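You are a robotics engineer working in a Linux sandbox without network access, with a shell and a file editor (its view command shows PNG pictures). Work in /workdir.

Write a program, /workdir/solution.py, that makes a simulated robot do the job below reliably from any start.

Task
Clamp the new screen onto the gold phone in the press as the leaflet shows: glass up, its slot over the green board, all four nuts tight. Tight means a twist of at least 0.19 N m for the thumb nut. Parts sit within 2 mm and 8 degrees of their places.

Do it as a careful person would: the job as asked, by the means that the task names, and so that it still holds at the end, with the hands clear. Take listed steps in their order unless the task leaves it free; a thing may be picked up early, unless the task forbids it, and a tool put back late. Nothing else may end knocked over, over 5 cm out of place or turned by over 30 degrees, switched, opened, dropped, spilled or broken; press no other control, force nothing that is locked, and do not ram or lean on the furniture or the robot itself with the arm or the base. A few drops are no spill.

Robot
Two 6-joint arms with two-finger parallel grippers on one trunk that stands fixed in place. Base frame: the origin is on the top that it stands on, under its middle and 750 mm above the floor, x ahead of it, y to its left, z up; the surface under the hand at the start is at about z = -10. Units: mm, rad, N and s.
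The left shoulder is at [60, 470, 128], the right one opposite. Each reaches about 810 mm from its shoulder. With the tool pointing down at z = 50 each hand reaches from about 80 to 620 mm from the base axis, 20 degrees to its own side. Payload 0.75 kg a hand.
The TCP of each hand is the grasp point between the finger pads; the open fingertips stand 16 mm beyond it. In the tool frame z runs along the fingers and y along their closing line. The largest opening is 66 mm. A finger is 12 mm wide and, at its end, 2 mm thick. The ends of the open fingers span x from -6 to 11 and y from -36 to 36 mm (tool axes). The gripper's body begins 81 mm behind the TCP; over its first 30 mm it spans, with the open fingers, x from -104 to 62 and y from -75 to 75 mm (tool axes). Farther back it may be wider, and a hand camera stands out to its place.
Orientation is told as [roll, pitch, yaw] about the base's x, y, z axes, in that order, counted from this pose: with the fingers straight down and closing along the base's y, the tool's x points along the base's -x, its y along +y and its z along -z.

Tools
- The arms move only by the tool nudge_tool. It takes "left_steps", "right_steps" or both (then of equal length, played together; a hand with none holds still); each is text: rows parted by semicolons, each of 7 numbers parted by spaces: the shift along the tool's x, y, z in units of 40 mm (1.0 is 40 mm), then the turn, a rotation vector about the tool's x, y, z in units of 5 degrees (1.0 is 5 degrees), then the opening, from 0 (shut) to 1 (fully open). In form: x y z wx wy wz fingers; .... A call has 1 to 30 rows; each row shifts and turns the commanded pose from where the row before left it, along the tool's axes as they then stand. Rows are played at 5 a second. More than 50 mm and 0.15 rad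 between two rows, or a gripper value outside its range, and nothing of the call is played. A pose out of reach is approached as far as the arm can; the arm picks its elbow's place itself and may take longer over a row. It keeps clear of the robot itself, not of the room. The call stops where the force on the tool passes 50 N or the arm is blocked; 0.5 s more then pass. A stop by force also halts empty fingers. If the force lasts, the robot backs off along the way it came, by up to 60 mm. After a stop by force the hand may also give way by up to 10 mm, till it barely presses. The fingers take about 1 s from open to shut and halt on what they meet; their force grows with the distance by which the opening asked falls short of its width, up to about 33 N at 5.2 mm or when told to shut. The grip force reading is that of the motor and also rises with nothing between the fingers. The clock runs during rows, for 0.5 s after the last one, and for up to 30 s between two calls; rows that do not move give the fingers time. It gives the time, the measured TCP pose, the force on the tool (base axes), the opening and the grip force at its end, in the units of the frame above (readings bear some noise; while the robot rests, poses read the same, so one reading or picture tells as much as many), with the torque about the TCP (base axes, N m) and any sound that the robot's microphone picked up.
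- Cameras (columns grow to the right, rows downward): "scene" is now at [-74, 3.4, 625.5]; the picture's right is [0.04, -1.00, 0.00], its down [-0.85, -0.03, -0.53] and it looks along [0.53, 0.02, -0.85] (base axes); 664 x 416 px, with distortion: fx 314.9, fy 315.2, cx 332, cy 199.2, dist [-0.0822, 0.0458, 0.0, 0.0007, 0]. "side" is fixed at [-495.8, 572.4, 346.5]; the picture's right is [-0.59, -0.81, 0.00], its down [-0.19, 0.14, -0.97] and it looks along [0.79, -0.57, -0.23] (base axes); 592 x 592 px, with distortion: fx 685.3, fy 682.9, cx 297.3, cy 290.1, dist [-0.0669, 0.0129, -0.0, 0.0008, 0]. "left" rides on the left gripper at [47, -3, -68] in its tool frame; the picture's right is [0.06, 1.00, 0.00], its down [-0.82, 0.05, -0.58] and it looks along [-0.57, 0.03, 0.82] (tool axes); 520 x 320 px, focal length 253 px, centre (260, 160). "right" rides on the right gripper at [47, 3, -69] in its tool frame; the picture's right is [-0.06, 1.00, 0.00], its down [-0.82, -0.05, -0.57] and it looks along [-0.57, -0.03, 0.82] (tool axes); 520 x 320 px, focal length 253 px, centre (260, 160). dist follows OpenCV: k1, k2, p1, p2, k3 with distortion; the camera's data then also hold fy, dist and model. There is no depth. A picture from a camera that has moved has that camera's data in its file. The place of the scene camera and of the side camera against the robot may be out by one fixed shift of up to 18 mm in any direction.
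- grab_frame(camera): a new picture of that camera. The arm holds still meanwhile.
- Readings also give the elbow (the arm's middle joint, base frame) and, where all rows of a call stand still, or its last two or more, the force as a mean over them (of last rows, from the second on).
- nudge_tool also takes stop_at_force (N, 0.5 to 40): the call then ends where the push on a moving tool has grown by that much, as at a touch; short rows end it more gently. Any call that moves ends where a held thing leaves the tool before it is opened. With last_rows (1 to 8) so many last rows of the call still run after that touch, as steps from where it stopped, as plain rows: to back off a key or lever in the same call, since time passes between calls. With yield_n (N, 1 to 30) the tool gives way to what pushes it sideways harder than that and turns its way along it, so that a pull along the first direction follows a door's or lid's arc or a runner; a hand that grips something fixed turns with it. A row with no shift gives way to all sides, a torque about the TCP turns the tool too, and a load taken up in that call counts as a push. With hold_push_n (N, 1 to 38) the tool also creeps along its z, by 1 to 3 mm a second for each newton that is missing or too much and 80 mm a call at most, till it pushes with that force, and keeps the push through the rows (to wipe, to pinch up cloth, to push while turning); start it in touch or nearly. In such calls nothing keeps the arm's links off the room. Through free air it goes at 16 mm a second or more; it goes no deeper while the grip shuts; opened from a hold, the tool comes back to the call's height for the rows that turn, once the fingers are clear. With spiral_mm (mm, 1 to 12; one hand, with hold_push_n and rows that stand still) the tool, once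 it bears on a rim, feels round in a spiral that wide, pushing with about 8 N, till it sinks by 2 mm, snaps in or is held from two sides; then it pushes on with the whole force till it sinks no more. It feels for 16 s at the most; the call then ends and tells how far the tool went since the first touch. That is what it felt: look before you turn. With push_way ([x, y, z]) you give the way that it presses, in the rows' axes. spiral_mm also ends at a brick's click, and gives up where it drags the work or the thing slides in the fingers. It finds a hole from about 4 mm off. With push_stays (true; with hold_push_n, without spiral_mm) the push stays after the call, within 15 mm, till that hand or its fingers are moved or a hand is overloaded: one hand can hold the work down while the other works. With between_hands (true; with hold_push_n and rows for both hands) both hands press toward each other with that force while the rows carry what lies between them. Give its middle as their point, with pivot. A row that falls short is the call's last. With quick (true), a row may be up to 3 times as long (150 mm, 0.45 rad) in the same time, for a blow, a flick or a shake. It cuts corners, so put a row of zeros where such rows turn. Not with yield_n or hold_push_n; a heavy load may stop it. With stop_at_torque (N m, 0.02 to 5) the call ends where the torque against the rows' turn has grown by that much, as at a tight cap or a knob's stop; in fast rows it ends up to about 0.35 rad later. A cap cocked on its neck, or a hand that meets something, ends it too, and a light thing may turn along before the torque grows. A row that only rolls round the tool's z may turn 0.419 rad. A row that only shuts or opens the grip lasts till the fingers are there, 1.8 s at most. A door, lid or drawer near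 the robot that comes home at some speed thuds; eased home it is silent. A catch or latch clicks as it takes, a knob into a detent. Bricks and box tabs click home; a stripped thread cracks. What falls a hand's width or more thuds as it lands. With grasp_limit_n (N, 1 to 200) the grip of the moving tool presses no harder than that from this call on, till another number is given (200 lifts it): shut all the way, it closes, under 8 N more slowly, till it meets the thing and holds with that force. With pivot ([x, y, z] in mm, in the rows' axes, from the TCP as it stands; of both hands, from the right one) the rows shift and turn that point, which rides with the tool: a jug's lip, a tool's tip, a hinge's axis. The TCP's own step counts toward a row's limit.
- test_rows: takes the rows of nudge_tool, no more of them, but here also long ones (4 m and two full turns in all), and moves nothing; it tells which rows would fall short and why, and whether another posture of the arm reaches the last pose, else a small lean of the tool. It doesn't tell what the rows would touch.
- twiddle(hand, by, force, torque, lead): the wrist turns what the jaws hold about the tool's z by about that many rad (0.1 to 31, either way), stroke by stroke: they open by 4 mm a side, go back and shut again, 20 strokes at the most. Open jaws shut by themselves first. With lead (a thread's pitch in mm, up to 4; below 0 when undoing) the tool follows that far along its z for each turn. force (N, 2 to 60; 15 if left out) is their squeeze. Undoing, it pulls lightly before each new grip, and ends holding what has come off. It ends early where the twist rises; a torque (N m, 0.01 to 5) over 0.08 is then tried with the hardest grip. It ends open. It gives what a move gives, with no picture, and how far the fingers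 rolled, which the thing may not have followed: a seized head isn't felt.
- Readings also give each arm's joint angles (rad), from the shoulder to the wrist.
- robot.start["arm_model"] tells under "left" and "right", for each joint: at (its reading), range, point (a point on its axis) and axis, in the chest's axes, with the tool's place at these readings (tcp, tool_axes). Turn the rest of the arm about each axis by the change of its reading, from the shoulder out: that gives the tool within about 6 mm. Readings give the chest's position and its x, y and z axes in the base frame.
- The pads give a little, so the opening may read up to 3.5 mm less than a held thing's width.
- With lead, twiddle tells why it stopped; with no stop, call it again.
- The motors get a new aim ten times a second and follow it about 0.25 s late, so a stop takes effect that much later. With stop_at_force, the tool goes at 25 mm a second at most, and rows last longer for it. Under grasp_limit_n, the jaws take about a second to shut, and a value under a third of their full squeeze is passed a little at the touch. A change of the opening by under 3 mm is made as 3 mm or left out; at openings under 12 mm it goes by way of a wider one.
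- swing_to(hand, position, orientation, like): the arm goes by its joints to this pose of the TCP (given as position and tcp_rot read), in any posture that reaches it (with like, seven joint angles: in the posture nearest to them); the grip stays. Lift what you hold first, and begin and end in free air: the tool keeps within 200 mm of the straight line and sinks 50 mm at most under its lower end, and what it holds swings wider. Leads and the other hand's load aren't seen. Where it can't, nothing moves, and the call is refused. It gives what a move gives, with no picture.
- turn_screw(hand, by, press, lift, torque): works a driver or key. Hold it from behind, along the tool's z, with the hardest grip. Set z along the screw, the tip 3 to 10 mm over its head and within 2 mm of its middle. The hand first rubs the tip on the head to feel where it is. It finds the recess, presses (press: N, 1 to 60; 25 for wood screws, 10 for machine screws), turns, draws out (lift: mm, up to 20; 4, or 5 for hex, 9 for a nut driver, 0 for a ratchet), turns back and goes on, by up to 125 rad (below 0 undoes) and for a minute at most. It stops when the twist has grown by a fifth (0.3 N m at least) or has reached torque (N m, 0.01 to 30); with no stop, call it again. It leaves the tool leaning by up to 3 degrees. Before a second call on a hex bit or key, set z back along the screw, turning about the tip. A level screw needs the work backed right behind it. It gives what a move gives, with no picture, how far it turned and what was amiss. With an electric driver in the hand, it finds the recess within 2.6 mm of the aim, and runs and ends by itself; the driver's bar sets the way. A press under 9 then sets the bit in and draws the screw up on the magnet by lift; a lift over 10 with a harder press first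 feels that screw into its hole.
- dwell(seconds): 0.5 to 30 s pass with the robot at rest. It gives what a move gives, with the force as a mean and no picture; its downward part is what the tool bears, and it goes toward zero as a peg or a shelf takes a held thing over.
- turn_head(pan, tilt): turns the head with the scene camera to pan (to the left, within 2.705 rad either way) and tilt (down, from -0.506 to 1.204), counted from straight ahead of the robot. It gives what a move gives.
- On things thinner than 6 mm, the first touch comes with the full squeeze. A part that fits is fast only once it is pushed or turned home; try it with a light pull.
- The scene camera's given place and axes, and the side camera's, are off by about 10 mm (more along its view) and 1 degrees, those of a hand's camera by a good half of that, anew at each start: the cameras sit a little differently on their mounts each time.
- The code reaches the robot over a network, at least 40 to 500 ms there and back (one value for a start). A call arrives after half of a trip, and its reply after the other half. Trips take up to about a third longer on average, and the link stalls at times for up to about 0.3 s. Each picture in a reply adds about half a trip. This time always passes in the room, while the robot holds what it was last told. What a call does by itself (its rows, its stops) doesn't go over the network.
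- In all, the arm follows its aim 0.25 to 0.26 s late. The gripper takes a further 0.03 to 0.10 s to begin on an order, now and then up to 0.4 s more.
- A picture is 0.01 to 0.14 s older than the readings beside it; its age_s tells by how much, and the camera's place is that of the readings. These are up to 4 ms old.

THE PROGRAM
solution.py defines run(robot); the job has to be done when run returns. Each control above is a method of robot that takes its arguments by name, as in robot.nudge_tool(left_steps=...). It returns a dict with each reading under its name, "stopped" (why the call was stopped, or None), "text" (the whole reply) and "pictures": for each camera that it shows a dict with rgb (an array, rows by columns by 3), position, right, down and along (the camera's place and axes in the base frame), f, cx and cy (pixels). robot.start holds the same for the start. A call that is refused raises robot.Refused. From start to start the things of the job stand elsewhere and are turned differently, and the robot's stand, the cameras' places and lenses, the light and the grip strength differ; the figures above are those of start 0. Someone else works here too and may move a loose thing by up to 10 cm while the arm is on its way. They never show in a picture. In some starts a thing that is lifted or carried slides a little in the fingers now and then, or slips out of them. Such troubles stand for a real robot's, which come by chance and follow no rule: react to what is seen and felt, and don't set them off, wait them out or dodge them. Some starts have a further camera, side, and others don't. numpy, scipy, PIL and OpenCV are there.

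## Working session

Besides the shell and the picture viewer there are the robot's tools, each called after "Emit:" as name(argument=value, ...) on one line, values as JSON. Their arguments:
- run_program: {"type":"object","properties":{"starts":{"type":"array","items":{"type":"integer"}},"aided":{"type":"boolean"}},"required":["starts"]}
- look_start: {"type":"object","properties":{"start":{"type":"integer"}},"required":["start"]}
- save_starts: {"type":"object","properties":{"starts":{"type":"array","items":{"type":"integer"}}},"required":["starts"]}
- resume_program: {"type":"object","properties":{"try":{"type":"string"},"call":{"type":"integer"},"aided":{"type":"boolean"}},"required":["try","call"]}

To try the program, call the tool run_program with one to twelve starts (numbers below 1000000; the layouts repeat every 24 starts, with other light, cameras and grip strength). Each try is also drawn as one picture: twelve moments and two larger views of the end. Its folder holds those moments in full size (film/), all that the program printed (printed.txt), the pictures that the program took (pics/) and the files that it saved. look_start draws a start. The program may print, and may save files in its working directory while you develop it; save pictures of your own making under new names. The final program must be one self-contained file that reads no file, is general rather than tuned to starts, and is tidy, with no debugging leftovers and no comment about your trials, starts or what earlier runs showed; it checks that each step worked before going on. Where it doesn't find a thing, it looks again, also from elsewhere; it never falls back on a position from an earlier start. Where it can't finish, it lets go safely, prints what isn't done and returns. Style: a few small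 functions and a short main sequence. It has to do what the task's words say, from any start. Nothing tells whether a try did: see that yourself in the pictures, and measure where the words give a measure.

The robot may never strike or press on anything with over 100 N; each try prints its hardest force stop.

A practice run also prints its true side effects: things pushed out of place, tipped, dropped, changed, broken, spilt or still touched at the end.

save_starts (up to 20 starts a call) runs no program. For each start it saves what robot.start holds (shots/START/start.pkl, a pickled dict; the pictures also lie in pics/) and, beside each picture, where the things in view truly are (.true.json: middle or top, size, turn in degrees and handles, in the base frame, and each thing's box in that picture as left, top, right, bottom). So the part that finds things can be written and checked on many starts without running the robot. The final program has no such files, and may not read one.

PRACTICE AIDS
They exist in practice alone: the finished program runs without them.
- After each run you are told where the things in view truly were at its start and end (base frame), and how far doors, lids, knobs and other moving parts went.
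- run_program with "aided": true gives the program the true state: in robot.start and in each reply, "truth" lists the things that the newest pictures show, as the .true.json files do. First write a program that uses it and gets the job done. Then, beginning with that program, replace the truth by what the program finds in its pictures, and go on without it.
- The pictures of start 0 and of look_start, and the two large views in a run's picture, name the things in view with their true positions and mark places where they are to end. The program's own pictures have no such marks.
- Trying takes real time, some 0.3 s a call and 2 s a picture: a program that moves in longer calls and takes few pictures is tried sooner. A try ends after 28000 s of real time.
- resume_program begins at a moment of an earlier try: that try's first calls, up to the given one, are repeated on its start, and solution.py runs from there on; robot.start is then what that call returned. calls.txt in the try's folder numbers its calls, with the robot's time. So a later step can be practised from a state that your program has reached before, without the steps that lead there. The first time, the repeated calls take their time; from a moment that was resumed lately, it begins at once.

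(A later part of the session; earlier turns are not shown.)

```bash
cd /workdir && wc -l src/*.py && cat src/a_core.py
```

```text
  583 src/a_core.py
   64 src/b_find.py
   98 src/c_calib.py
  316 src/d_world.py
  105 src/e_plan.py
  233 src/f_act.py
  129 src/g_nuts.py
   82 src/h_job.py
 1610 total
"""Clamp a new screen onto a phone in a screw press, in the order of the press's leaflet.

Lengths are in mm and angles in rad. Poses are 4 x 4 matrices. A part's frame lies at the middle of
its underside. A hand's frame lies between the fingertips, with z toward the wrist and x away from
the hand's camera. The kit's measures are nominal; their common scale is measured at each start.
"""
from collections import namedtuple
from contextlib import suppress
from copy import copy
from itertools import islice, product

import cv2
import numpy as np
from numpy import pi
from numpy.linalg import inv, norm
from scipy.linalg import block_diag
from scipy.optimize import least_squares
from scipy.spatial.transform import Rotation


class Trouble(Exception):
    """A step did not work out."""


# ---------------------------------------------------------------- poses

def pose(place=(0, 0, 0), turn=(0, 0, 0)):
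    frame = np.eye(4)
    frame[:3, :3] = cv2.Rodrigues(np.array(turn, float))[0]
    frame[:3, 3] = place
    return frame


def level(place, yaw=0.0):
    return pose(place, (0, 0, yaw))


def from_axes(place, axes):
    return pose(place, Rotation.from_matrix(np.transpose(axes)).as_rotvec())


def twist(frame):
    return np.r_[frame[:3, 3], Rotation.from_matrix(frame[:3, :3]).as_rotvec()]


def apply(frame, points):
    return np.asarray(points) @ frame[:3, :3].T + frame[:3, 3]


def raised(frame, height):
    return pose((0, 0, height)) @ frame


def at_height(frame, height):
    return raised(frame, height - frame[2, 3])


def sized(frame, scale):
    return pose(frame[:3, 3] * (scale - 1)) @ frame


def bearing(vector):
    return np.arctan2(vector[1], vector[0])


def wrapped(angle):
    return (angle + pi) % (2 * pi) - pi


def apart(a, b):
    return norm(a[:2, 3] - b[:2, 3])


def spread(*deviations):
    return np.diag(np.square(deviations))


# ---------------------------------------------------------------- shapes

# Colours weigh a picture's red, green, blue and shine.
DARK = np.array([-1, -1, -1, 0]) / 3
GOLD = np.array([0.5, 0.3, -0.8, 0])
BLUE = np.array([-0.5, -0.2, 0.7, 0])
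RED = np.array([0.8, -0.7, -0.1, 0])
GREEN = np.array([-0.6, 0.8, -0.2, 0])
YELLOW = np.array([0.26, 0.66, -0.68, 0])
SHINE = np.array([0, 0, 0, 0.7])

DECK = 14
HOLES = [(68.5, 0), (50, 36), (50, -36), (-50, 36), (-50, -36), (-68.5, 0)]
STUDS = [(31, 48), (-31, -48), (31, -48), (-31, 48)]
STUD_TOP = 72
SLABS = {"phone": (124, 59, 8), "screen": (123.5, 58.5, 2.4), "pad": (123, 58, 6),
         "plate": (123, 58, 10), "bar": (122, 18, 10), "tray": (120, 74, 14), "cradle": (116, 50, 11),
         "press": (180, 124, DECK)}
ROUNDS = {"peg": [(9, 5.8), (30, 5.8), (36, 3.6)], "washer": [(0, 9.4), (6, 9.4)],
          "nut": [(4, 12.9), (14, 12.9)]}
STACK = {"phone": 2, "screen": 10, "pad": 12.4, "plate": 18.4}
PIN = 2.8
TOPPLED = pose((-20, 0, 6), (0, pi / 2, 0))
SLOPE = pose(turn=(0, -pi / 3, 0))


def block(xs, ys, zs):
    return np.stack(np.meshgrid(xs, ys, zs), -1).reshape(-1, 3)


def ring(x, y, z, radius, count=24):
    turn = np.arange(count) * 2 * pi / count
    return np.c_[x + radius * np.cos(turn), y + radius * np.sin(turn), np.full(count, z)]


def oblong(length, width, z, radius=0.01, x=0.0):
    turn = (np.arange(4)[:, None] + np.linspace(0, 1, 5)).ravel() * pi / 2
    signs = np.repeat([(1, 1), (-1, 1), (-1, -1), (1, -1)], 5, axis=0)
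    corners = signs * (length / 2 - radius, width / 2 - radius) + (x, 0)
    return np.c_[corners + radius * np.c_[np.cos(turn), np.sin(turn)], np.full(20, z)]


def edges(line, colour, count, closed=True):
    """Rows of point, tangent and the colour that the line's left side has more of."""
    line = np.vstack([line, line[:1]]) if closed else np.array(line, float)
    steps = np.diff(line, axis=0)
    ends = np.cumsum(norm(steps, axis=1))
    along = (np.arange(count) + 0.5) / count * ends[-1]
    index = np.searchsorted(ends, along)
    tangents = steps[index] / norm(steps[index], axis=1, keepdims=True)
    points = line[index + 1] - tangents * (ends[index] - along)[:, None]
    return np.c_[points, tangents, np.tile(colour, (count, 1))]


def silhouette(points, eye):
    """The points that bound a convex body, anticlockwise as the eye sees them."""
    back = (eye - points.mean(0)) / norm(eye - points.mean(0))
    across = np.cross((0.1, 1, 0.2), back)
    rays = (points - eye) / ((eye - points) @ back)[:, None]
    plane = np.c_[rays @ across, rays @ np.cross(back, across)]
    return points[cv2.convexHull(np.float32(plane * 1000), returnPoints=False).ravel()]


def hidden(spots, points, eye):
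    """Which of these spots the eye sees within the bounds of a convex body, or close beside them."""
    rays = silhouette(points, eye) - eye
    outward = np.cross(rays, np.roll(rays, -1, axis=0))
    return ((spots - eye) @ outward.T < 2 * norm(outward, axis=1)).all(1)


def body(kind):
    if kind == "toppled peg":
        return apply(TOPPLED, np.vstack([body("peg"), ring(0, 0, 0, PIN)]))
    if kind == "leaflet":
        return apply(SLOPE, block((5, 220), (-216, 216), 0))
    if kind in ROUNDS:
        return np.vstack([ring(0, 0, z, radius) for z, radius in ROUNDS[kind]])
    length, width, height = SLABS[kind]
    return np.vstack([oblong(length, width, z, 8 if 50 < width < 60 else 1) for z in (0, height)])


def press_edges(eye):
    rim = edges(oblong(180, 124, DECK), BLUE, 120)
    rim[np.cross(eye - rim[:, :3], rim[:, 3:6])[:, 2] > 0, 6:] -= 0.7 * DARK
    found = [rim, edges(oblong(116, 52, DECK + 2), DARK, 60)]
    found += [edges(ring(x, y, DECK, 2.95), DARK, 10) for x, y in HOLES]
    for x, y in STUDS:
        side = np.cross((0, 0, 1), eye - (x, y, 0))
        side *= 4.05 / norm(side)
        low, high = np.array([x, y, DECK + 35]), np.array([x, y, DECK + 47])
        found += [edges([low + side, high + side], -DARK, 5, False),
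                  edges([high - side, low - side], -DARK, 5, False)]
    return found


def peg_edges(eye):
    pin = edges(silhouette(np.vstack([ring(0, 0, z, PIN) for z in (0.5, 9)]), eye), GOLD, 20)
    points = pin[:, :3]
    crossing = points + (eye - points) * (9 - points[:, 2:]) / np.maximum(eye[2] - points[:, 2:], 1e-6)
    return [edges(silhouette(body("peg"), eye), GOLD, 48),
            pin[(points[:, 2] < 8) & (norm(crossing[:, :2], axis=1) > 6.5)]]


def outline(kind, eye):
    """The edges of a thing that an eye in its frame sees."""
    if kind == "press":
        return np.vstack(press_edges(eye))
    if kind == "peg":
        return np.vstack(peg_edges(eye))
    if kind == "toppled peg":
        rows = outline("peg", apply(inv(TOPPLED), eye))
        return np.c_[apply(TOPPLED, rows[:, :3]), rows[:, 3:6] @ TOPPLED[:3, :3].T, [SHINE] * len(rows)]
    if kind == "leaflet":
        line = apply(SLOPE, [(150, 216, 0), (0, 216, 0), (0, -216, 0), (150, -216, 0)])
        return edges(line, BLUE - DARK, 70, False)
    if kind == "corner":
        return edges([(-450, 0, 0), (0, 0, 0), (0, 300, 0)], GOLD, 80, False)
    top = body(kind)[:, 2].max()
    face = body(kind)[body(kind)[:, 2] == top]
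    if kind == "washer":
        shaded = norm(eye) < 180  # under the hand, its face is no brighter than its side
        rim = (silhouette(body(kind), eye), YELLOW) if shaded else (ring(0, 0, top, 9.9), GOLD - DARK)
        found = [edges(*rim, 48), edges(ring(0, 0, top, 4.3), DARK, 16)]
    elif kind == "nut":
        found = [edges(silhouette(body(kind), eye), DARK + BLUE, 48), edges(ring(0, 0, top, 4.25), DARK, 12)]
    elif kind == "phone":
        found = [edges(oblong(118, 54, top, 6), 0.6 * DARK + BLUE, 60),
                 edges(oblong(67.5, 40.2, top, 1, -11.6), DARK, 32),
                 edges(oblong(22.7, 43.5, top, x=43.2), GREEN, 32)]
    elif kind == "screen":
        found = [edges(face, BLUE - DARK, 60), edges(oblong(92, 51.5, top), DARK, 60),
                 edges(oblong(2.6, 19, top, 1.2, 53.8), DARK, 14)]
    elif kind == "bar":
        found = [edges(silhouette(body(kind), eye), RED, 70)]
        found += [edges(ring(x, 0, top, 4.1), DARK, 12) for x in (-48, 48)]
    elif kind == "tray":
        found = [edges(face, -DARK, 50)]
        found += [edges(ring(x, y, top, 3.5), DARK, 6) for x in (-42, 0, 42) for y in (-21, 21)]
    else:
        found = [edges(face, BLUE - 0.4 * DARK * (kind == "plate"), 90)]
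    return np.vstack(found)


def finger_corners(width, side, up):
    """A finger's section, up from its tip: near outer, near inner, far inner and far outer corner."""
    near, far = -8.25 - 0.2 * up, 1.7 + 0.362 * up
    inner, outer = side * (width / 2 + 0.1 * up), side * (width / 2 + 1.65 + 0.436 * up)
    return np.array([(near, outer, up), (near, inner, up), (far, inner, up), (far, outer, up)])


def finger_edges(width):
    found = []
    for side in (1, -1):
        tip, root = finger_corners(width, side, 0), finger_corners(width, side, 36)
        for line, count in (([root[0], tip[0]], 24), (tip[1:3], 10), ([tip[2], root[2]], 24)):
            found.append(edges(line[::side], DARK, count, False))
    return np.vstack(found)


# ---------------------------------------------------------------- pictures

EDGE_BIAS = 0.25


class View:
    """A picture with the pose of its camera. Its shine is what is golder or brighter than the ground around."""

    def __init__(self, picture, camera, fingers=()):
        rgb = cv2.GaussianBlur(np.float32(picture["rgb"]), (0, 0), 0.7)
        self.camera = camera
        self.focal = np.array([picture["f"], picture.get("fy", picture["f"])])
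        self.centre = np.array([picture["cx"], picture["cy"]]) - 0.5
        self.lens = picture.get("dist", (0, 0))
        self.free = np.pad(np.ones_like(rgb[4:, 4:, 0]), 2)
        self.free = self.without(fingers).free
        ground = np.uint8(np.where(self.free[..., None], rgb, np.median(rgb[self.free > 0], axis=0)))
        ground = cv2.medianBlur(ground, min(int(50 * self.focal[0] / abs(self.eye[2])), 150) | 1)
        excess = np.log((rgb + 12) / (ground + 12.0))
        shine = np.tanh(2.5 * np.maximum(excess @ np.c_[GOLD, -DARK][:3], 0).sum(-1))
        shine = cv2.morphologyEx(shine, cv2.MORPH_CLOSE, np.ones((3, 3)))
        self.image = np.float32(np.dstack([rgb + 12, 100 * np.exp(shine)]))
        self.log = np.log(self.image)

    @property
    def eye(self):
        return self.camera[:3, 3]

    def pixels(self, points):
        local = apply(inv(self.camera), points)
        flat = local[..., :2] / np.maximum(local[..., 2:], 1)
        square = np.minimum((flat ** 2).sum(-1, keepdims=True), 2)
        return flat * (1 + self.lens[0] * square + self.lens[1] * square ** 2) * self.focal + self.centre

    @staticmethod
    def read(image, pixels):
        """The image's values at these pixels; zero outside it."""
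        spots = np.float32(pixels).reshape(-1, 2)
        padded = np.resize(spots, (len(spots) // 512 + 1, 512, 2))
        values = cv2.remap(image, padded, None, cv2.INTER_LINEAR).reshape(-1, *image.shape[2:])
        return values[:len(spots)].reshape(pixels.shape[:-1] + image.shape[2:])

    def without(self, bodies):
        """This view, with what lies behind these convex bodies left out of all fits."""
        view = copy(self)
        view.free = self.free.copy()
        for points in bodies:
            hull = cv2.convexHull(np.int32(np.clip(self.pixels(points), -9999, 9999)))
            cv2.fillConvexPoly(view.free, hull, 0)
            cv2.polylines(view.free, [hull], True, 0, 7)
        return view

    def edge_gaps(self, spots, normals, colours, reach):
        """How far along each normal an edge lies, which spots are in view and which have an edge."""
        steps = np.arange(-reach - 1, reach + 1.1, 0.5)
        strip = self.read(self.image, spots[:, None] + steps[:, None] * normals[:, None])
        slope = (strip[:, :-2] - strip[:, 2:]) / (strip.mean(1, keepdims=True) + 1)
        strength, steps = np.einsum("nsc,nc->ns", slope, colours), steps[1:-1]
        low, mid, high = strength[:, :-2], strength[:, 1:-1], strength[:, 2:]
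        peaks = mid * (mid >= low) * (mid >= high) * np.exp(-0.5 * (steps[1:-1] / reach) ** 2)
        best = np.arange(len(spots)), peaks.argmax(1)
        shift = (low - high)[best] / np.minimum((low - 2 * mid + high)[best], -1e-9) / 4
        gaps = steps[1:-1][best[1]] + np.clip(shift, -0.5, 0.5)
        seen = self.read(self.free, spots) > 0.99
        return gaps, seen, seen & (peaks[best] > 0.02)

    def fit(self, shape, guess, doubt, slop, about=None):
        """The pose near the guess at which a shape's edges meet the picture's.

        doubt is the guess's covariance as a twist in its own frame, or in the frame `about`; slop is
        how far its edges may lie from their places. Also gives the share of the edges in view that
        are met, and the doubt that is left.
        """
        about = guess if about is None else about
        inside, prior, state = inv(about) @ guess, block_diag(inv(doubt), EDGE_BIAS ** -2), np.zeros(7)
        widest = max(slop * self.focal[0] / norm(self.eye - guess[:3, 3]), 2.5)

        def placed(x):
            return about @ pose(x[:3], x[3:6]) @ inside

        for reach in [*np.geomspace(widest, 2, 2 + int(2.5 * np.log(widest / 2))), 2]:
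            rows = shape(apply(inv(placed(state)), self.eye))
            spots = self.pixels(apply(placed(state), rows[:, :3]))
            along = self.pixels(apply(placed(state), rows[:, :3] + 0.1 * rows[:, 3:6])) - spots
            normals = along[:, ::-1] * (-1, 1) / (norm(along, axis=1, keepdims=True) + 1e-9)
            gaps, seen, found = self.edge_gaps(spots + state[6] * normals, normals, rows[:, 6:], reach)
            moved = [self.pixels(apply(placed(state + step), rows[:, :3])) for step in np.eye(7)[:6] * 1e-4]
            slopes = np.c_[((moved - spots) * normals).sum(-1).T * 1e4, np.ones(len(rows))]
            step = np.zeros(7)
            for _ in range(8):
                weights = found / (1 + ((gaps - slopes @ step) * 4 / reach) ** 2)
                weights *= 4 * min(1, 30 / (weights.sum() + 1))
                left = inv(slopes.T * weights @ slopes + prior)
                step = left @ (slopes.T * weights @ gaps - prior @ state)
            state += step
        met = found & (abs(gaps - slopes @ step) < 0.9)
        return placed(state), met.sum() / max(seen.sum(), 10, 0.1 * len(rows)), left[:6, :6]

    def match(self, shape, eye, places, yaws, gap):
        """Scores a shape, seen from this eye, at many level poses by the contrast across its edges."""
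        rows = shape(eye)
        inward = np.cross(eye - rows[:, :3], rows[:, 3:6])
        inward *= gap / norm(inward, axis=1, keepdims=True)
        pairs = np.array([rows[:, :3] + inward, rows[:, :3] - inward])
        scores, chosen = np.zeros(len(places)), np.arange(len(places))
        for stride in (5, 1):
            x, y, z = np.moveaxis(pairs[:, ::stride], -1, 0)
            for part in np.array_split(chosen, len(chosen) // 4000 + 1):
                cos, sin = np.cos(yaws[part, None, None]), np.sin(yaws[part, None, None])
                turned = np.stack([cos * x - sin * y, sin * x + cos * y, z + 0 * cos], -1)
                spots = self.pixels(turned + places[part, None, None])
                values, seen = self.read(self.log, spots), self.read(self.free, spots).min(1) > 0.99
                contrast = np.tanh(((values[:, 0] - values[:, 1]) * rows[::stride, 6:]).sum(-1) / 0.2)
                scores[part] = (contrast * seen).sum(1) / np.maximum(seen.sum(1), 0.7 * x.shape[1])
            chosen = np.argsort(-scores)[:1500] if stride > 1 else chosen[np.argsort(-scores[chosen])]
        return [(level(places[index], yaws[index]), scores[index]) for index in chosen]


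# ---------------------------------------------------------------- arms

TIPS = pose((0, 0, 16), (0, pi, 0))
FULL_OPENING = 66
WRIST = (0, 0, 216)
PADS = np.array([-2.5, 0, 0])
SPAN = 599
GRIPPER = np.vstack([block((-62, -46, -31), (-21, -7, 7, 21), (68, 97)),
                     block((-32, 0, 32), np.linspace(-75, 75, 11), (97, 130)),
                     block((55, 80, 104), (-30, 0, 30), (108, 150))]
                    + [ring(0, 0, z, 48, 10) for z in (170, 220, 260)])


def finger_bodies(width):
    for side in (1, -1):
        corners = [finger_corners(width, side, up) for up in (0, 45)]
        yield np.vstack(corners + [corners[1] + (-8, 0, 5)])
        yield block((-22, 16), side * (width / 2 + np.array([8, 34])), (56, 85))


def camera_of(picture):
    return from_axes(picture["position"], [picture[axis] for axis in ("right", "down", "along")])


class Arm:
    """An arm with the errors of its joints' zeros and of its camera's mount taken out."""

    def __init__(self, robot, name):
        model, used = robot.start["arm_model"][name], [0, 1, 3, 4, 5, 6]
        chest = np.array(robot.start["chest position"])
        self.robot, self.name, self.side = robot, name, 1 if name == "left" else -1
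        self.zero, self.axes = np.array(model["at"])[used], np.array(model["axis"])[used]
        self.axes /= norm(self.axes, axis=1, keepdims=True)
        self.pivots = np.array(model["point"])[used] + chest
        self.home = from_axes(model["tcp"] + chest, model["tool_axes"]) @ TIPS
        self.limits = np.array(model["range"])[used]
        self.offsets, self.lead, self.opening = np.zeros(6), np.zeros(6), FULL_OPENING
        self.note(robot.start)
        self.mount = inv(self.hand) @ camera_of(robot.start["pictures"][name])
        self.told_mount, self.snaps = self.mount, 1

    def forward(self, joints):
        """The hand's pose at these joint angles, and its Jacobian."""
        frame, axes, pivots = np.eye(4), [], []
        for axis, pivot, angle in zip(self.axes, self.pivots, joints - self.zero):
            axes.append(frame[:3, :3] @ axis)
            pivots.append(apply(frame, pivot))
            frame = frame @ pose(pivot, axis * angle) @ pose(-pivot)
        frame = frame @ self.home
        return frame, np.c_[np.cross(axes, frame[:3, 3] - pivots), axes].T

    def solve(self, target, joints):
        for _ in range(30):
            frame, jacobian = self.forward(joints)
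            step = np.linalg.solve(jacobian, np.r_[(target - frame)[:3, 3], twist(target @ inv(frame))[3:]])
            joints = joints + step / max(1, abs(step).max() / 0.3)
            if abs(step).max() < 1e-5:
                return joints
        raise Trouble("a pose is out of the %s arm's reach" % self.name)

    def note(self, reply):
        place, angles = reply[self.name + "_position"], reply[self.name + "_tcp_rot"]
        tool = pose(place, Rotation.from_euler("xyz", angles).as_rotvec()) @ pose(turn=(0, pi, 0))
        self.joints = self.solve(tool @ TIPS, np.delete(reply[self.name + "_joint angles"], 2))
        self.width, self.stopped = reply[self.name + "_width"], reply.get("stopped")
        self.support, self.torque = reply[self.name + "_wrist_force"][2], reply[self.name + "_wrist_torque"][2]

    @property
    def hand(self):
        return self.forward(self.joints + self.offsets)[0]

    def outward(self, frame):
        """The way from the shoulder to the wrist with the hand at this pose."""
        return apply(frame, WRIST) - self.pivots[1]

    def within_reach(self, frame):
        """This pose, drawn in as far as the arm needs, or pushed out till the elbow is clear of the wall."""
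        way, radii = self.outward(frame), np.arange(160, 400, 5)
        heading = way[:2] / norm(way[:2])
        lean = np.arctan2(way[2], radii) + np.arccos(np.minimum(np.hypot(way[2], radii) / SPAN, 1)) + 0.28
        nearest = radii[np.argmax(50 * abs(heading[0]) - 320 * np.cos(lean) * heading[1] < 125)]
        radius = np.clip(norm(way[:2]), nearest, np.sqrt(max(SPAN ** 2 - way[2] ** 2, 0)))
        return pose((*heading * radius - way[:2], 0)) @ frame

    def posture(self, frame):
        """The motor angles that put the hand at this pose."""
        joints = self.solve(frame, np.array([bearing(self.outward(frame)), 0.4, 1.4, 0, 1.4, 0]))
        return wrapped(joints - self.offsets)

    def reaches(self, frame):
        """Whether the arm can hold this pose clear of its joints' limits and of a straight wrist."""
        if apart(self.within_reach(frame), frame) > 2:
            return False
        try:
            joints = self.posture(frame)
        except Trouble:
            return False
        inside = (self.limits[:, 0] + 0.07 < joints) & (joints < self.limits[:, 1] - 0.07)
        return inside.all() and joints[2] > 0.3 and abs(joints[3]) < 1.7 and joints[4] > 0.4

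    def allowed(self, *frames):
        """Whether the robot lets the arm go through these poses, near as they are to its body."""
        path = [self.joints + self.lead, *map(self.posture, frames)]
        reply = self.robot.test_rows(**self.steps((*self.row(a, b), 1) for a, b in zip(path, path[1:])))
        return "robot's body" not in reply["text"]

    def sight_line(self, frame):
        """Points on the way from the camera to the fingertips, with the hand at this pose."""
        return apply(frame, np.linspace(self.mount[:3, 3], PADS - (0, 0, 8), 25)[:18])

    def viewpoint(self, point, height, back, swing=0.0):
        """A pose that shows a point between the fingers, from about this far above and back from it."""
        place = apply(level(point, bearing(point - self.pivots[1]) + swing), (-back, 0, height))
        for _ in range(4):
            way = point - place
            pitch = 0.4 - np.arctan2(norm(way[:2]), height)
            frame = self.within_reach(level(place, bearing(way)) @ pose(turn=(0, pitch, 0)))
            place = frame[:3, 3]
        return frame

    def slack(self):
        """How far each joint's command has to lead it before friction lets it move."""
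        stretch = (norm(self.outward(self.hand)[:2]) / 575) ** 2
        return np.array([3.5, 6 + 9 * stretch, 5 + 4 * stretch, 1.5, 1.5, 4]) / 1000

    def route(self, joints, target, pace):
        """Motor angles along a straight line; the wrist rolls the way that stays within its range."""
        start, goal = self.forward(joints + self.offsets)[0], self.posture(target)
        roll = goal[5] - joints[5]
        end = self.forward(np.r_[goal[:5], joints[5]] + self.offsets)[0]
        shift, turn = (end - start)[:3, 3], twist(inv(start) @ end)[3:]
        count = int(np.ceil(1.25 * max(norm(shift) / pace, (norm(turn) + abs(roll)) / 0.125) + 1e-9))
        path, joints = [], joints + self.offsets
        for share in np.arange(1, count + 1) / count:
            share -= np.sin(2 * pi * share) / (8 * pi)
            joints = self.solve(pose(shift * share) @ start @ pose(turn=turn * share), joints)
            path.append(joints - self.offsets + np.eye(6)[5] * roll * share)
        return path

    def row(self, start, end):
        """The step between two sets of motor angles, in nudge_tool's units."""
        tools = [self.forward(joints)[0] @ inv(TIPS) for joints in (start, end)]
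        return twist(inv(tools[0]) @ tools[1]) / np.repeat([40, np.radians(5)], 3)

    def steps(self, rows):
        return {self.name + "_steps": "; ".join(" ".join("%.5f" % value for value in row) for row in rows)}

    def send(self, rows, aim, options):
        self.note(self.robot.nudge_tool(**self.steps(rows), **options))
        self.lead = np.zeros(6) if self.stopped else aim - self.joints

    def play(self, aims, **options):
        """Leads the joints' commands through these angles, from the present command on."""
        path = [self.joints + self.lead]
        for aim in aims:
            shift, turn = norm(self.row(path[-1], aim).reshape(2, 3), axis=1)
            path += list(np.linspace(path[-1], aim, 2 + int(max(shift / 1.2, turn / 1.65)))[1:])
        for start in range(0, len(path) - 1, 30):
            part = path[start:start + 31]
            rows = [(*self.row(a, b), self.opening / FULL_OPENING) for a, b in zip(part, part[1:])]
            self.send(rows, part[-1], options)
            if self.stopped:
                break

    def push(self, *targets, pace=35, **options):
        """Moves along straight lines, on which the hand may meet something."""
        slack, path, lead, aims = self.slack(), [self.joints], self.lead, []
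        for target in targets:
            path += self.route(path[-1], target, pace)
            path += path[-1:] * 2
        for start, end in zip(path, path[1:]):
            lead = np.clip(lead + 8 * (end - start), -slack, slack)
            aims += [end + lead] if aims else [start + lead, end + lead]
        self.play(aims + aims[-1:], **options)
        return lead

    def move(self, *targets, pace=35):
        """Moves through free air, where nothing but friction keeps the joints from their commands."""
        self.lead = self.push(*targets, pace=pace)
        if self.stopped:
            raise Trouble("the %s arm was stopped: %s" % (self.name, self.stopped))

    def travel(self, target, height):
        """Goes to a pose, crossing the table no lower than this height."""
        ends = [self.within_reach(at_height(frame, height)) for frame in (self.hand, target) if frame[2, 3] < height - 5]
        self.move(*ends, target)

    def trim(self, point, shift):
        """Shifts a point of the hand's frame sideways, by the wrist alone."""
        frame, jacobian = self.forward(self.joints + self.offsets)
        lever = frame[:3, :3] @ point
        slopes = (jacobian[:3] + np.cross(jacobian[3:].T, lever).T)[:2, 3:5]
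        lead = self.lead
        self.play([self.joints + lead + np.r_[0, 0, 0, np.linalg.solve(slopes, shift), 0]] * 3)
        self.lead = lead
        self.snap()

    def swivel(self, point, angle):
        """Turns the hand clockwise about a point of its frame."""
        aim = self.joints + self.lead
        self.play([self.solve(self.forward(aim)[0] @ level(point, -angle) @ pose(-point), aim)])

    def ease(self):
        """Takes the push out of the joints' commands."""
        self.play([self.joints])

    def grip(self, opening, **options):
        self.opening = min(opening, FULL_OPENING)
        self.play([self.joints + self.lead] * 2, **options)

    def turn(self, angle):
        """Rolls the wrist clockwise."""
        count = int(abs(angle) / 0.415) + 1
        row = (0, 0, 0, 0, 0, np.degrees(angle / count) / 5, self.opening / FULL_OPENING)
        self.send([row] * count, self.joints + self.lead - np.eye(6)[5] * self.side * angle, {})

    def snap(self):
        """A picture from the hand; its camera's place also gives the finest reading of the joints."""
        picture = self.robot.grab_frame(camera=self.name)["pictures"][self.name]
        self.snaps += 1
        drift = twist(inv(self.forward(self.joints)[0] @ self.told_mount) @ camera_of(picture)) / self.snaps
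        self.told_mount = self.told_mount @ pose(drift[:3], drift[3:])
        self.joints = self.solve(camera_of(picture) @ inv(self.told_mount), self.joints)
        return picture

    def look(self):
        picture = self.snap()
        fingers = [apply(self.hand, points) for points in finger_bodies(self.width)]
        return View(picture, self.hand @ self.mount, fingers)
```

```bash
cd /workdir && cat src/g_nuts.py src/h_job.py
```

```text
# ---------------------------------------------------------------- turning the nuts

STROKE = 5.38
AXIS = (-0.7, 0, 0)
SNUG_HEIGHT, TIGHT_HEIGHT = DECK + 47.5, DECK + 44.5
TIGHT = {1: 0.34, 2: 0.3, 8: 0.23}  # the mean of so many rough readings, in N m, that shows a nut to be tight


def sweep(nut):
    """The space that a hand needs to turn this nut."""
    tiers = [(50, 0, 50), (88, 50, 85), (128, 85, 165), (80, 165, 300)]
    return [solid(nut.frame, (-reach, -reach, low), (reach, reach, high), reach) for reach, low, high in tiers]


def hold_down(bench, arm, nuts):
    """Keeps the light press from turning, by a push on a corner that is clear of the next nuts."""
    if bench.holder is arm and gaps(apply(arm.hand, hand_cloud(0)), sweep(nuts[0])).min() > -8:
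        return
    let_up(bench)
    corners = apply(bench.press.frame, block((-77, 77), (-46, 46), DECK + 10) * bench.scale)
    hands = [pose(corner, (tilt * np.cos(way), tilt * np.sin(way), 0)) @ level((0, 0, 0), yaw) for corner, tilt, way, yaw
             in product(corners, (0.4, 0.65, 0.85), np.arange(12) * pi / 6, np.arange(8) * pi / 4)]
    solids = bench.solids() + [thing.solid() for thing in bench.placed() if thing.kind in STACK]
    hand = next((hand for count in range(min(len(nuts), 3), 0, -1)
                 for cost, hand in ranked(bench, arm, hands, 0, sum(map(sweep, nuts[:count]), solids), CARRY)
                 if cost < 7 or count == 1), None)
    if hand is None:
        raise Trouble("there is no room to hold the press")
    arm.opening = 0
    carry(bench, arm, hand)
    arm.move(raised(hand, 25))
    bench.holder, bench.active = arm, None
    arm.push(raised(hand, -10))
    arm.play([arm.joints + arm.lead] * 8, hold_push_n=12, push_stays=True,
             push_way=(-(arm.hand @ inv(TIPS))[2, :3]).tolist())
    if arm.support < 7 or abs(arm.hand[2, 3] - bench.table - DECK) > 7:
        raise Trouble("the hand does not bear on the press")


def let_up(bench):
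    arm, bench.holder = bench.holder, None
    if arm:
        bench.use(arm)
        arm.move(raised(arm.hand, 70))


def reach_round(bench, arm, nut):
    """Lowers the open hand round a nut, with the wrist's axis along its stud."""
    target = level(nut.frame[:3, 3], bearing(arm.outward(nut.frame)))
    arm.opening = opening_for(nut)
    carry(bench, arm, target)
    arm.move(raised(target, 22))
    if not nut.refit(arm.look(), 8):
        raise Trouble("a nut is not where it was")
    aim(arm, AXIS, nut.frame[:3, 3], 1.5)
    arm.move(at_height(arm.hand, bench.table + TIGHT_HEIGHT * bench.scale))
    arm.ease()


def regrip(arm, nut, point, force):
    """Takes a nut at this point of the hand's frame, the wrist wound back; gives the wrist's friction."""
    arm.grip(opening_for(nut) + 2)
    arm.turn(arm.side * arm.joints[5] - STROKE / 2)
    backward = arm.torque
    arm.turn(0.1)
    friction = (arm.torque - backward) / 2
    nut.refit(arm.look(), 4)
    aim(arm, point, nut.frame[:3, 3], 0.8)
    arm.grip(0, grasp_limit_n=force)
    return friction


def check_grip(arm, nut):
    if arm.stopped or not holds(arm, nut):
        raise Trouble("the fingers lost a nut")


def run_down(arm, nut, seat):
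    """Spins a nut down to its washer with a light grip, and its seat along with it."""
    while seat[2, 3] > SNUG_HEIGHT * nut.scale:
        friction = regrip(arm, nut, AXIS, 8)
        arm.turn(min(5 * nut.scale, STROKE - 0.1))
        check_grip(arm, nut)
        nut.frame = raised(nut.frame, -nut.scale)
        seat[2, 3] = seat[2, 3] - nut.scale if arm.torque - friction < 0.15 else TIGHT_HEIGHT * nut.scale


def tighten(arm, nut):
    """Turns a nut in ever shorter steps till it is tight; gives the angle that this took."""
    twists, turned = [0] * max(TIGHT), 0
    for _ in range(12):
        friction, step = regrip(arm, nut, PADS, 200), 0.2
        held = apply(arm.hand, PADS)
        while arm.side * arm.joints[5] > 0.6 - STROKE / 2 and norm(apply(arm.hand, PADS) - held) < 3:
            arm.swivel(PADS, step)
            check_grip(arm, nut)
            twists.append(arm.torque - friction)
            turned += step
            if any(np.mean(twists[-count:]) > enough for count, enough in TIGHT.items()):
                return turned
            step = np.clip(3 * (TIGHT[2] - twists[-1]), 0.14, 0.8)
    raise Trouble("a nut does not get tight")


def turn_next_nut(bench):
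    """Turns a nut with one hand while the other holds the press.

    All nuts come down before any is tightened, so that the bars stay level. One nut's pull can
    slacken another, so after a nut has turned far the others are tried again.
    """
    def arms(seat):
        return sorted(bench.arms, key=lambda arm: norm(arm.outward(bench.press.frame @ seat)))

    seats = [seat for part, seat in bench.fitted if part == "nut"]
    seats.sort(key=lambda seat: (arms(seat)[0] is not bench.active, apart(bench.press.frame @ seat, bench.active.hand)))
    high = [seat for seat in seats if seat[2, 3] > SNUG_HEIGHT * bench.scale]
    seats = high or [seat for seat in seats if all(seat is not other for other in bench.tight)]
    arm, other = arms(seats[0])
    nuts = [Thing("nut", bench.scale, bench.press.frame @ seat) for seat in seats if arms(seat)[0] is arm]
    hold_down(bench, other, nuts)
    reach_round(bench, arm, nuts[0])
    if high:
        run_down(arm, nuts[0], seats[0])
    else:
        bench.tight = bench.tight * int(tighten(arm, nuts[0]) < 1) + seats[:1]
    arm.grip(opening_for(nuts[0]))
    arm.move(above(bench, arm, arm.hand))


# ---------------------------------------------------------------- the job

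def free_seats(bench, part):
    """The poses on the press that are open to a part; the screen's slot goes over the phone's board."""
    if part == "screen":
        return np.array([raised(dict(bench.fitted)["phone"], 8 * bench.scale)])
    return np.array([variant for seat in bench.vacant(part) for variant in variants(part, seat)])


def install(bench):
    """Takes the next part to the press, by way of a free place on the table if no single grasp will do."""
    if not bench.missing("peg") and bench.missing("bar") == COUNTS["bar"]:
        bench.take_stock("peg")  # the pegs sit loosely, and any touch may have thrown one out
    part = next(filter(bench.missing, SEATS))
    seats = free_seats(bench, part)
    for _ in range(5):
        goals = bench.press.frame @ seats
        move = next_move(bench, bench.find(part), goals)
        if not pick(bench, move):
            continue
        if move.goals is goals:
            return fit_in(bench, seats)
        if not set_down(bench, move.goals):
            break
    raise Trouble("the %s cannot be brought to the press" % part)


def let_go(bench):
    """Lays down what a hand holds, and takes both hands clear of the work."""
    if bench.load and bench.load.arm.width > 3:
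        kind = "toppled peg" if bench.load.part == "peg" and bench.load.grip[2, 2] < 0.8 else bench.load.part
        any(set_down(bench, variants(spot.part, spot.upright())) for spot in free_spots(bench, kind))
    bench.load = None
    if bench.active:
        bench.active.grip(bench.active.width + 12)
        bench.active.move(above(bench, bench.active, bench.active.hand))
    let_up(bench)


def advance(bench):
    """Does the next step; after a mishap it looks over the press anew and tries again."""
    for attempt in range(8):
        try:
            if attempt:
                let_go(bench)
                bench.take_stock("peg" if bench.missing("bar") == COUNTS["bar"] else "nut")
            return install(bench) if any(map(bench.missing, SEATS)) else turn_next_nut(bench)
        except (Trouble, bench.robot.Refused) as trouble:
            print("Setback: %s." % trouble)
    raise Trouble("a step failed again and again")


def clamp(bench):
    for _ in range(60):
        advance(bench)
        if len(bench.tight) == COUNTS["nut"]:
            let_go(bench)
            return bench.take_stock("peg")
    raise Trouble("the work keeps coming undone")


def report(bench):
    left = ["a %s is not in its place" % part for part in filter(bench.missing, SEATS)]
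    left += ["the nuts are not all tight"] * (len(bench.tight) < COUNTS["nut"])
    print("Not done: %s." % "; ".join(left) if left else "The screen is clamped and all four nuts are tight.")


def run(robot):
    try:
        bench = Bench(robot)
    except (Trouble, robot.Refused) as trouble:
        return print("Nothing is done, since %s." % trouble)
    try:
        clamp(bench)
    except (Trouble, robot.Refused) as trouble:
        print("Stopping, since %s." % trouble)
    with suppress(Trouble, robot.Refused):
        let_go(bench)
        bench.use(None)
    report(bench)
```

```bash
cd /workdir && cat src/e_plan.py; cat t49.py
```

```text
# ---------------------------------------------------------------- choosing how to move a part

WIDTHS = {"peg": 11.6, "washer": 20, "nut": 26, **{kind: size[1] for kind, size in SLABS.items()}}
PITCHES = [0, -0.15, -0.3, 0.3, -0.45, 0.45, -0.6, 0.6, -0.72, 0.72]
OVER_PEGS, OVER_STUDS = 45, 82
Move = namedtuple("Move", "cost arm thing style pick goals")


def hand_cloud(opening):
    fingers = [finger_corners(opening, side, up) for side in (1, -1) for up in range(0, 66, 8)]
    middles = [(corners[:2] + corners[:1:-1]) / 2 for corners in fingers]
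    return np.vstack([GRIPPER, *fingers, *middles])


def opening_for(thing):
    return min(WIDTHS[thing.part] * thing.scale + 12, FULL_OPENING)


def variants(part, frame):
    """The poses in which a part looks as it does in this one."""
    count = 24 if part in ROUNDS else 1 if part == "screen" else 2
    return [frame @ level((0, 0, 0), 2 * pi * index / count) for index in range(count)]


def grasps(bench, thing, pitch, shift):
    """The hand's poses at which it takes a thing with its fingers so pitched, and so far off the middle."""
    heights = {"peg": 17 * thing.scale, "toppled peg": 3 - 4 * abs(pitch), "screen": -1.5, "plate": 2, "bar": 3.5}
    height = max(heights.get(thing.kind, 0), bench.table - thing.frame[2, 3] - 0.5) + 6 * abs(np.sin(pitch))
    middle = thing.frame @ pose((4 if thing.kind == "toppled peg" else shift, 0, height))
    tilt = pose(turn=(0, pitch, 0)) @ pose((2.5 + 3 * np.tan(pitch) * (thing.kind != "peg"), 0, 0))
    return [frame @ tilt for frame in variants("peg" if thing.kind in ROUNDS else "slab", middle)]


def ranked(bench, arm, hands, opening, solids, height):
    """Yields the cost and pose of those hand poses that are clear and in reach, the easiest first."""
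    cloud, costed = hand_cloud(opening), []
    for hand in hands:
        over = raised(hand, max(bench.table + height - hand[2, 3], 10))
        span = max(norm(arm.outward(hand)), norm(arm.outward(over)))
        if span < SPAN:
            points = apply(hand, cloud)
            room = np.r_[gaps(points, solids), points[:len(GRIPPER), 2].min() - bench.table]
            roll = wrapped(bearing(np.cross(hand[:3, 1], (0, 0, 1))) - bearing(arm.outward(hand)))
            cost = 8 * np.exp(-room / 3).sum() + 0.25 * abs(roll) + max(0, span - 555) / 20
            cost += 3 * np.arccos(np.clip(hand[2, 2], -1, 1)) + 1.5 * (gaps(arm.sight_line(hand), solids).min() < 5)
            costed += [(cost, hand, over)] * int(room.min() > 0.5)
    for cost, hand, over in sorted(costed, key=lambda entry: entry[0]):
        near = gaps(apply(hand, cloud), bench.own_body()).min() < 50
        if arm.reaches(hand) and arm.reaches(over) and (not near or arm.allowed(over, raised(hand, -2))):
            yield cost, hand


def ways_to_put(bench, arm, thing, grip, goals):
    solids = bench.solids(without=thing)
    return ranked(bench, arm, [goal @ inv(grip) for goal in goals], opening_for(thing), solids, OVER_STUDS)


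def best_move(bench, things, goals):
    """The easiest way to take one of these things to one of these poses with a single grasp."""
    best = Move(np.inf, *[None] * 5)
    for shift, pitch, arm, thing in product((0, 35, -35), PITCHES, bench.arms, things):
        if 3 * abs(pitch) + abs(shift) / 5 < best.cost and (thing.kind in SLABS or not shift):
            hands, solids = grasps(bench, thing, pitch, shift), bench.solids(without=thing)
            picks = ranked(bench, arm, hands, opening_for(thing), solids, OVER_PEGS)
            for cost, pick in islice(picks, 1 if thing.kind in ROUNDS else 2):
                cost += abs(shift) / 5 + 0.3 * (arm is not bench.active) + 4 * (1 - thing.quality)
                grip = inv(pick) @ thing.upright()
                cost += 4 * max(0, -grip[0, 2]) * (thing.part == "peg")  # leaning to the camera, it hides its pin
                if cost < best.cost:
                    cost += next(ways_to_put(bench, arm, thing, grip, goals), [np.inf])[0]
                if cost < best.cost:
                    best = Move(cost, arm, thing, (pitch, shift), pick, goals)
    return best


def free_spots(bench, kind):
    """Yields a part at empty places of the table, those nearest to the press first."""
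    solids = bench.solids()
    places = sorted(block(range(130, 480, 35), range(-350, 280, 35), bench.table),
                    key=lambda place: norm(place - bench.press.frame[:3, 3]))
    for place, yaw in product(places, [0] if kind in ROUNDS else np.arange(8) * pi / 4):
        spot = Thing(kind, bench.scale, level(place, yaw))
        if gaps(np.vstack([spot.points(), (spot.points() + place) / 2]), solids).min() > 28:
            yield spot


def next_move(bench, things, goals):
    """A move to the goal, or else to a place on the table from which the goal is easier to reach."""
    for group in ([thing for thing in things if thing.kind == "toppled peg"], things):
        best = best_move(bench, group, goals)
        if best.cost < 12:
            return best
    alike = [thing for thing in things if thing.kind == things[0].kind]
    for spot in islice(free_spots(bench, alike[0].kind), 40):
        onward = best_move(bench, [spot], goals).cost
        if onward < 12:
            move = best_move(bench, alike, variants(spot.part, spot.upright()))
            if move.cost + onward + 2 < best.cost:
                return move
    if best.arm is None:
        bench.doubt(things[-1])
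        raise Trouble("no grasp takes a %s to its place" % things[0].part)
    return best
# hold-down planning on all layouts, also with the press moved; and present() on logged views
from t26 import *
import t_load
rng=np.random.default_rng(1)
for st in range(24):
  o=[]
  for k in range(3):
    b=bench(st); b.seen=[t for t in b.seen if t.kind=='tray'][:k==0]; b.fitted=[(p,sized(s,b.scale)) for p in SEATS for s in SEATS[p]]; F=b.press.frame
    while k:
        a=rng.uniform(0,7); b.press.frame=F@level(np.array([np.cos(a),np.sin(a),0])*rng.uniform(40,100),rng.uniform(-.5,.5))
        if gaps(b.press.points(),b.fixtures()[:1]+b.own_body()).min()>5: break
    bench_=b; r=''
    for nut in [t for t in b.placed() if t.kind=='nut']:
        turner,arm=sorted(b.arms,key=lambda a:norm(a.outward(nut.frame)))
        corners = apply(b.press.frame, block((-77, 77), (-46, 46), DECK + 10) * b.scale)
        hands = [pose(corner, (tilt * np.cos(way), tilt * np.sin(way), 0)) @ level((0, 0, 0), yaw) for corner, tilt, way, yaw in product(corners, (0.4, 0.65, 0.85), np.arange(12) * pi / 6, np.arange(8) * pi / 4)]
        solids = b.solids() + [thing.solid() for thing in b.placed() if thing.kind in STACK]
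        c=next(ranked(b,arm,hands,0,solids+sweep(nut),CARRY),[99])[0]
        T=level(nut.frame[:3,3]-(0,0,8),bearing(turner.outward(nut.frame))); room=min(gaps(apply(T@level((0,0,0),y),hand_cloud(40)),b.fixtures()[:1]+b.own_body()).min() for y in np.linspace(-2.7,2.7,20))
        r+=' %s%d%s%s'%(turner.name[0],c,'' if turner.reaches(raised(T,30)) else '!',('(%d)'%room)*int(room<8))
    o.append('(%d,%d)'%tuple(b.press.frame[:2,3])+r)
  print(st,' | '.join(o))
```

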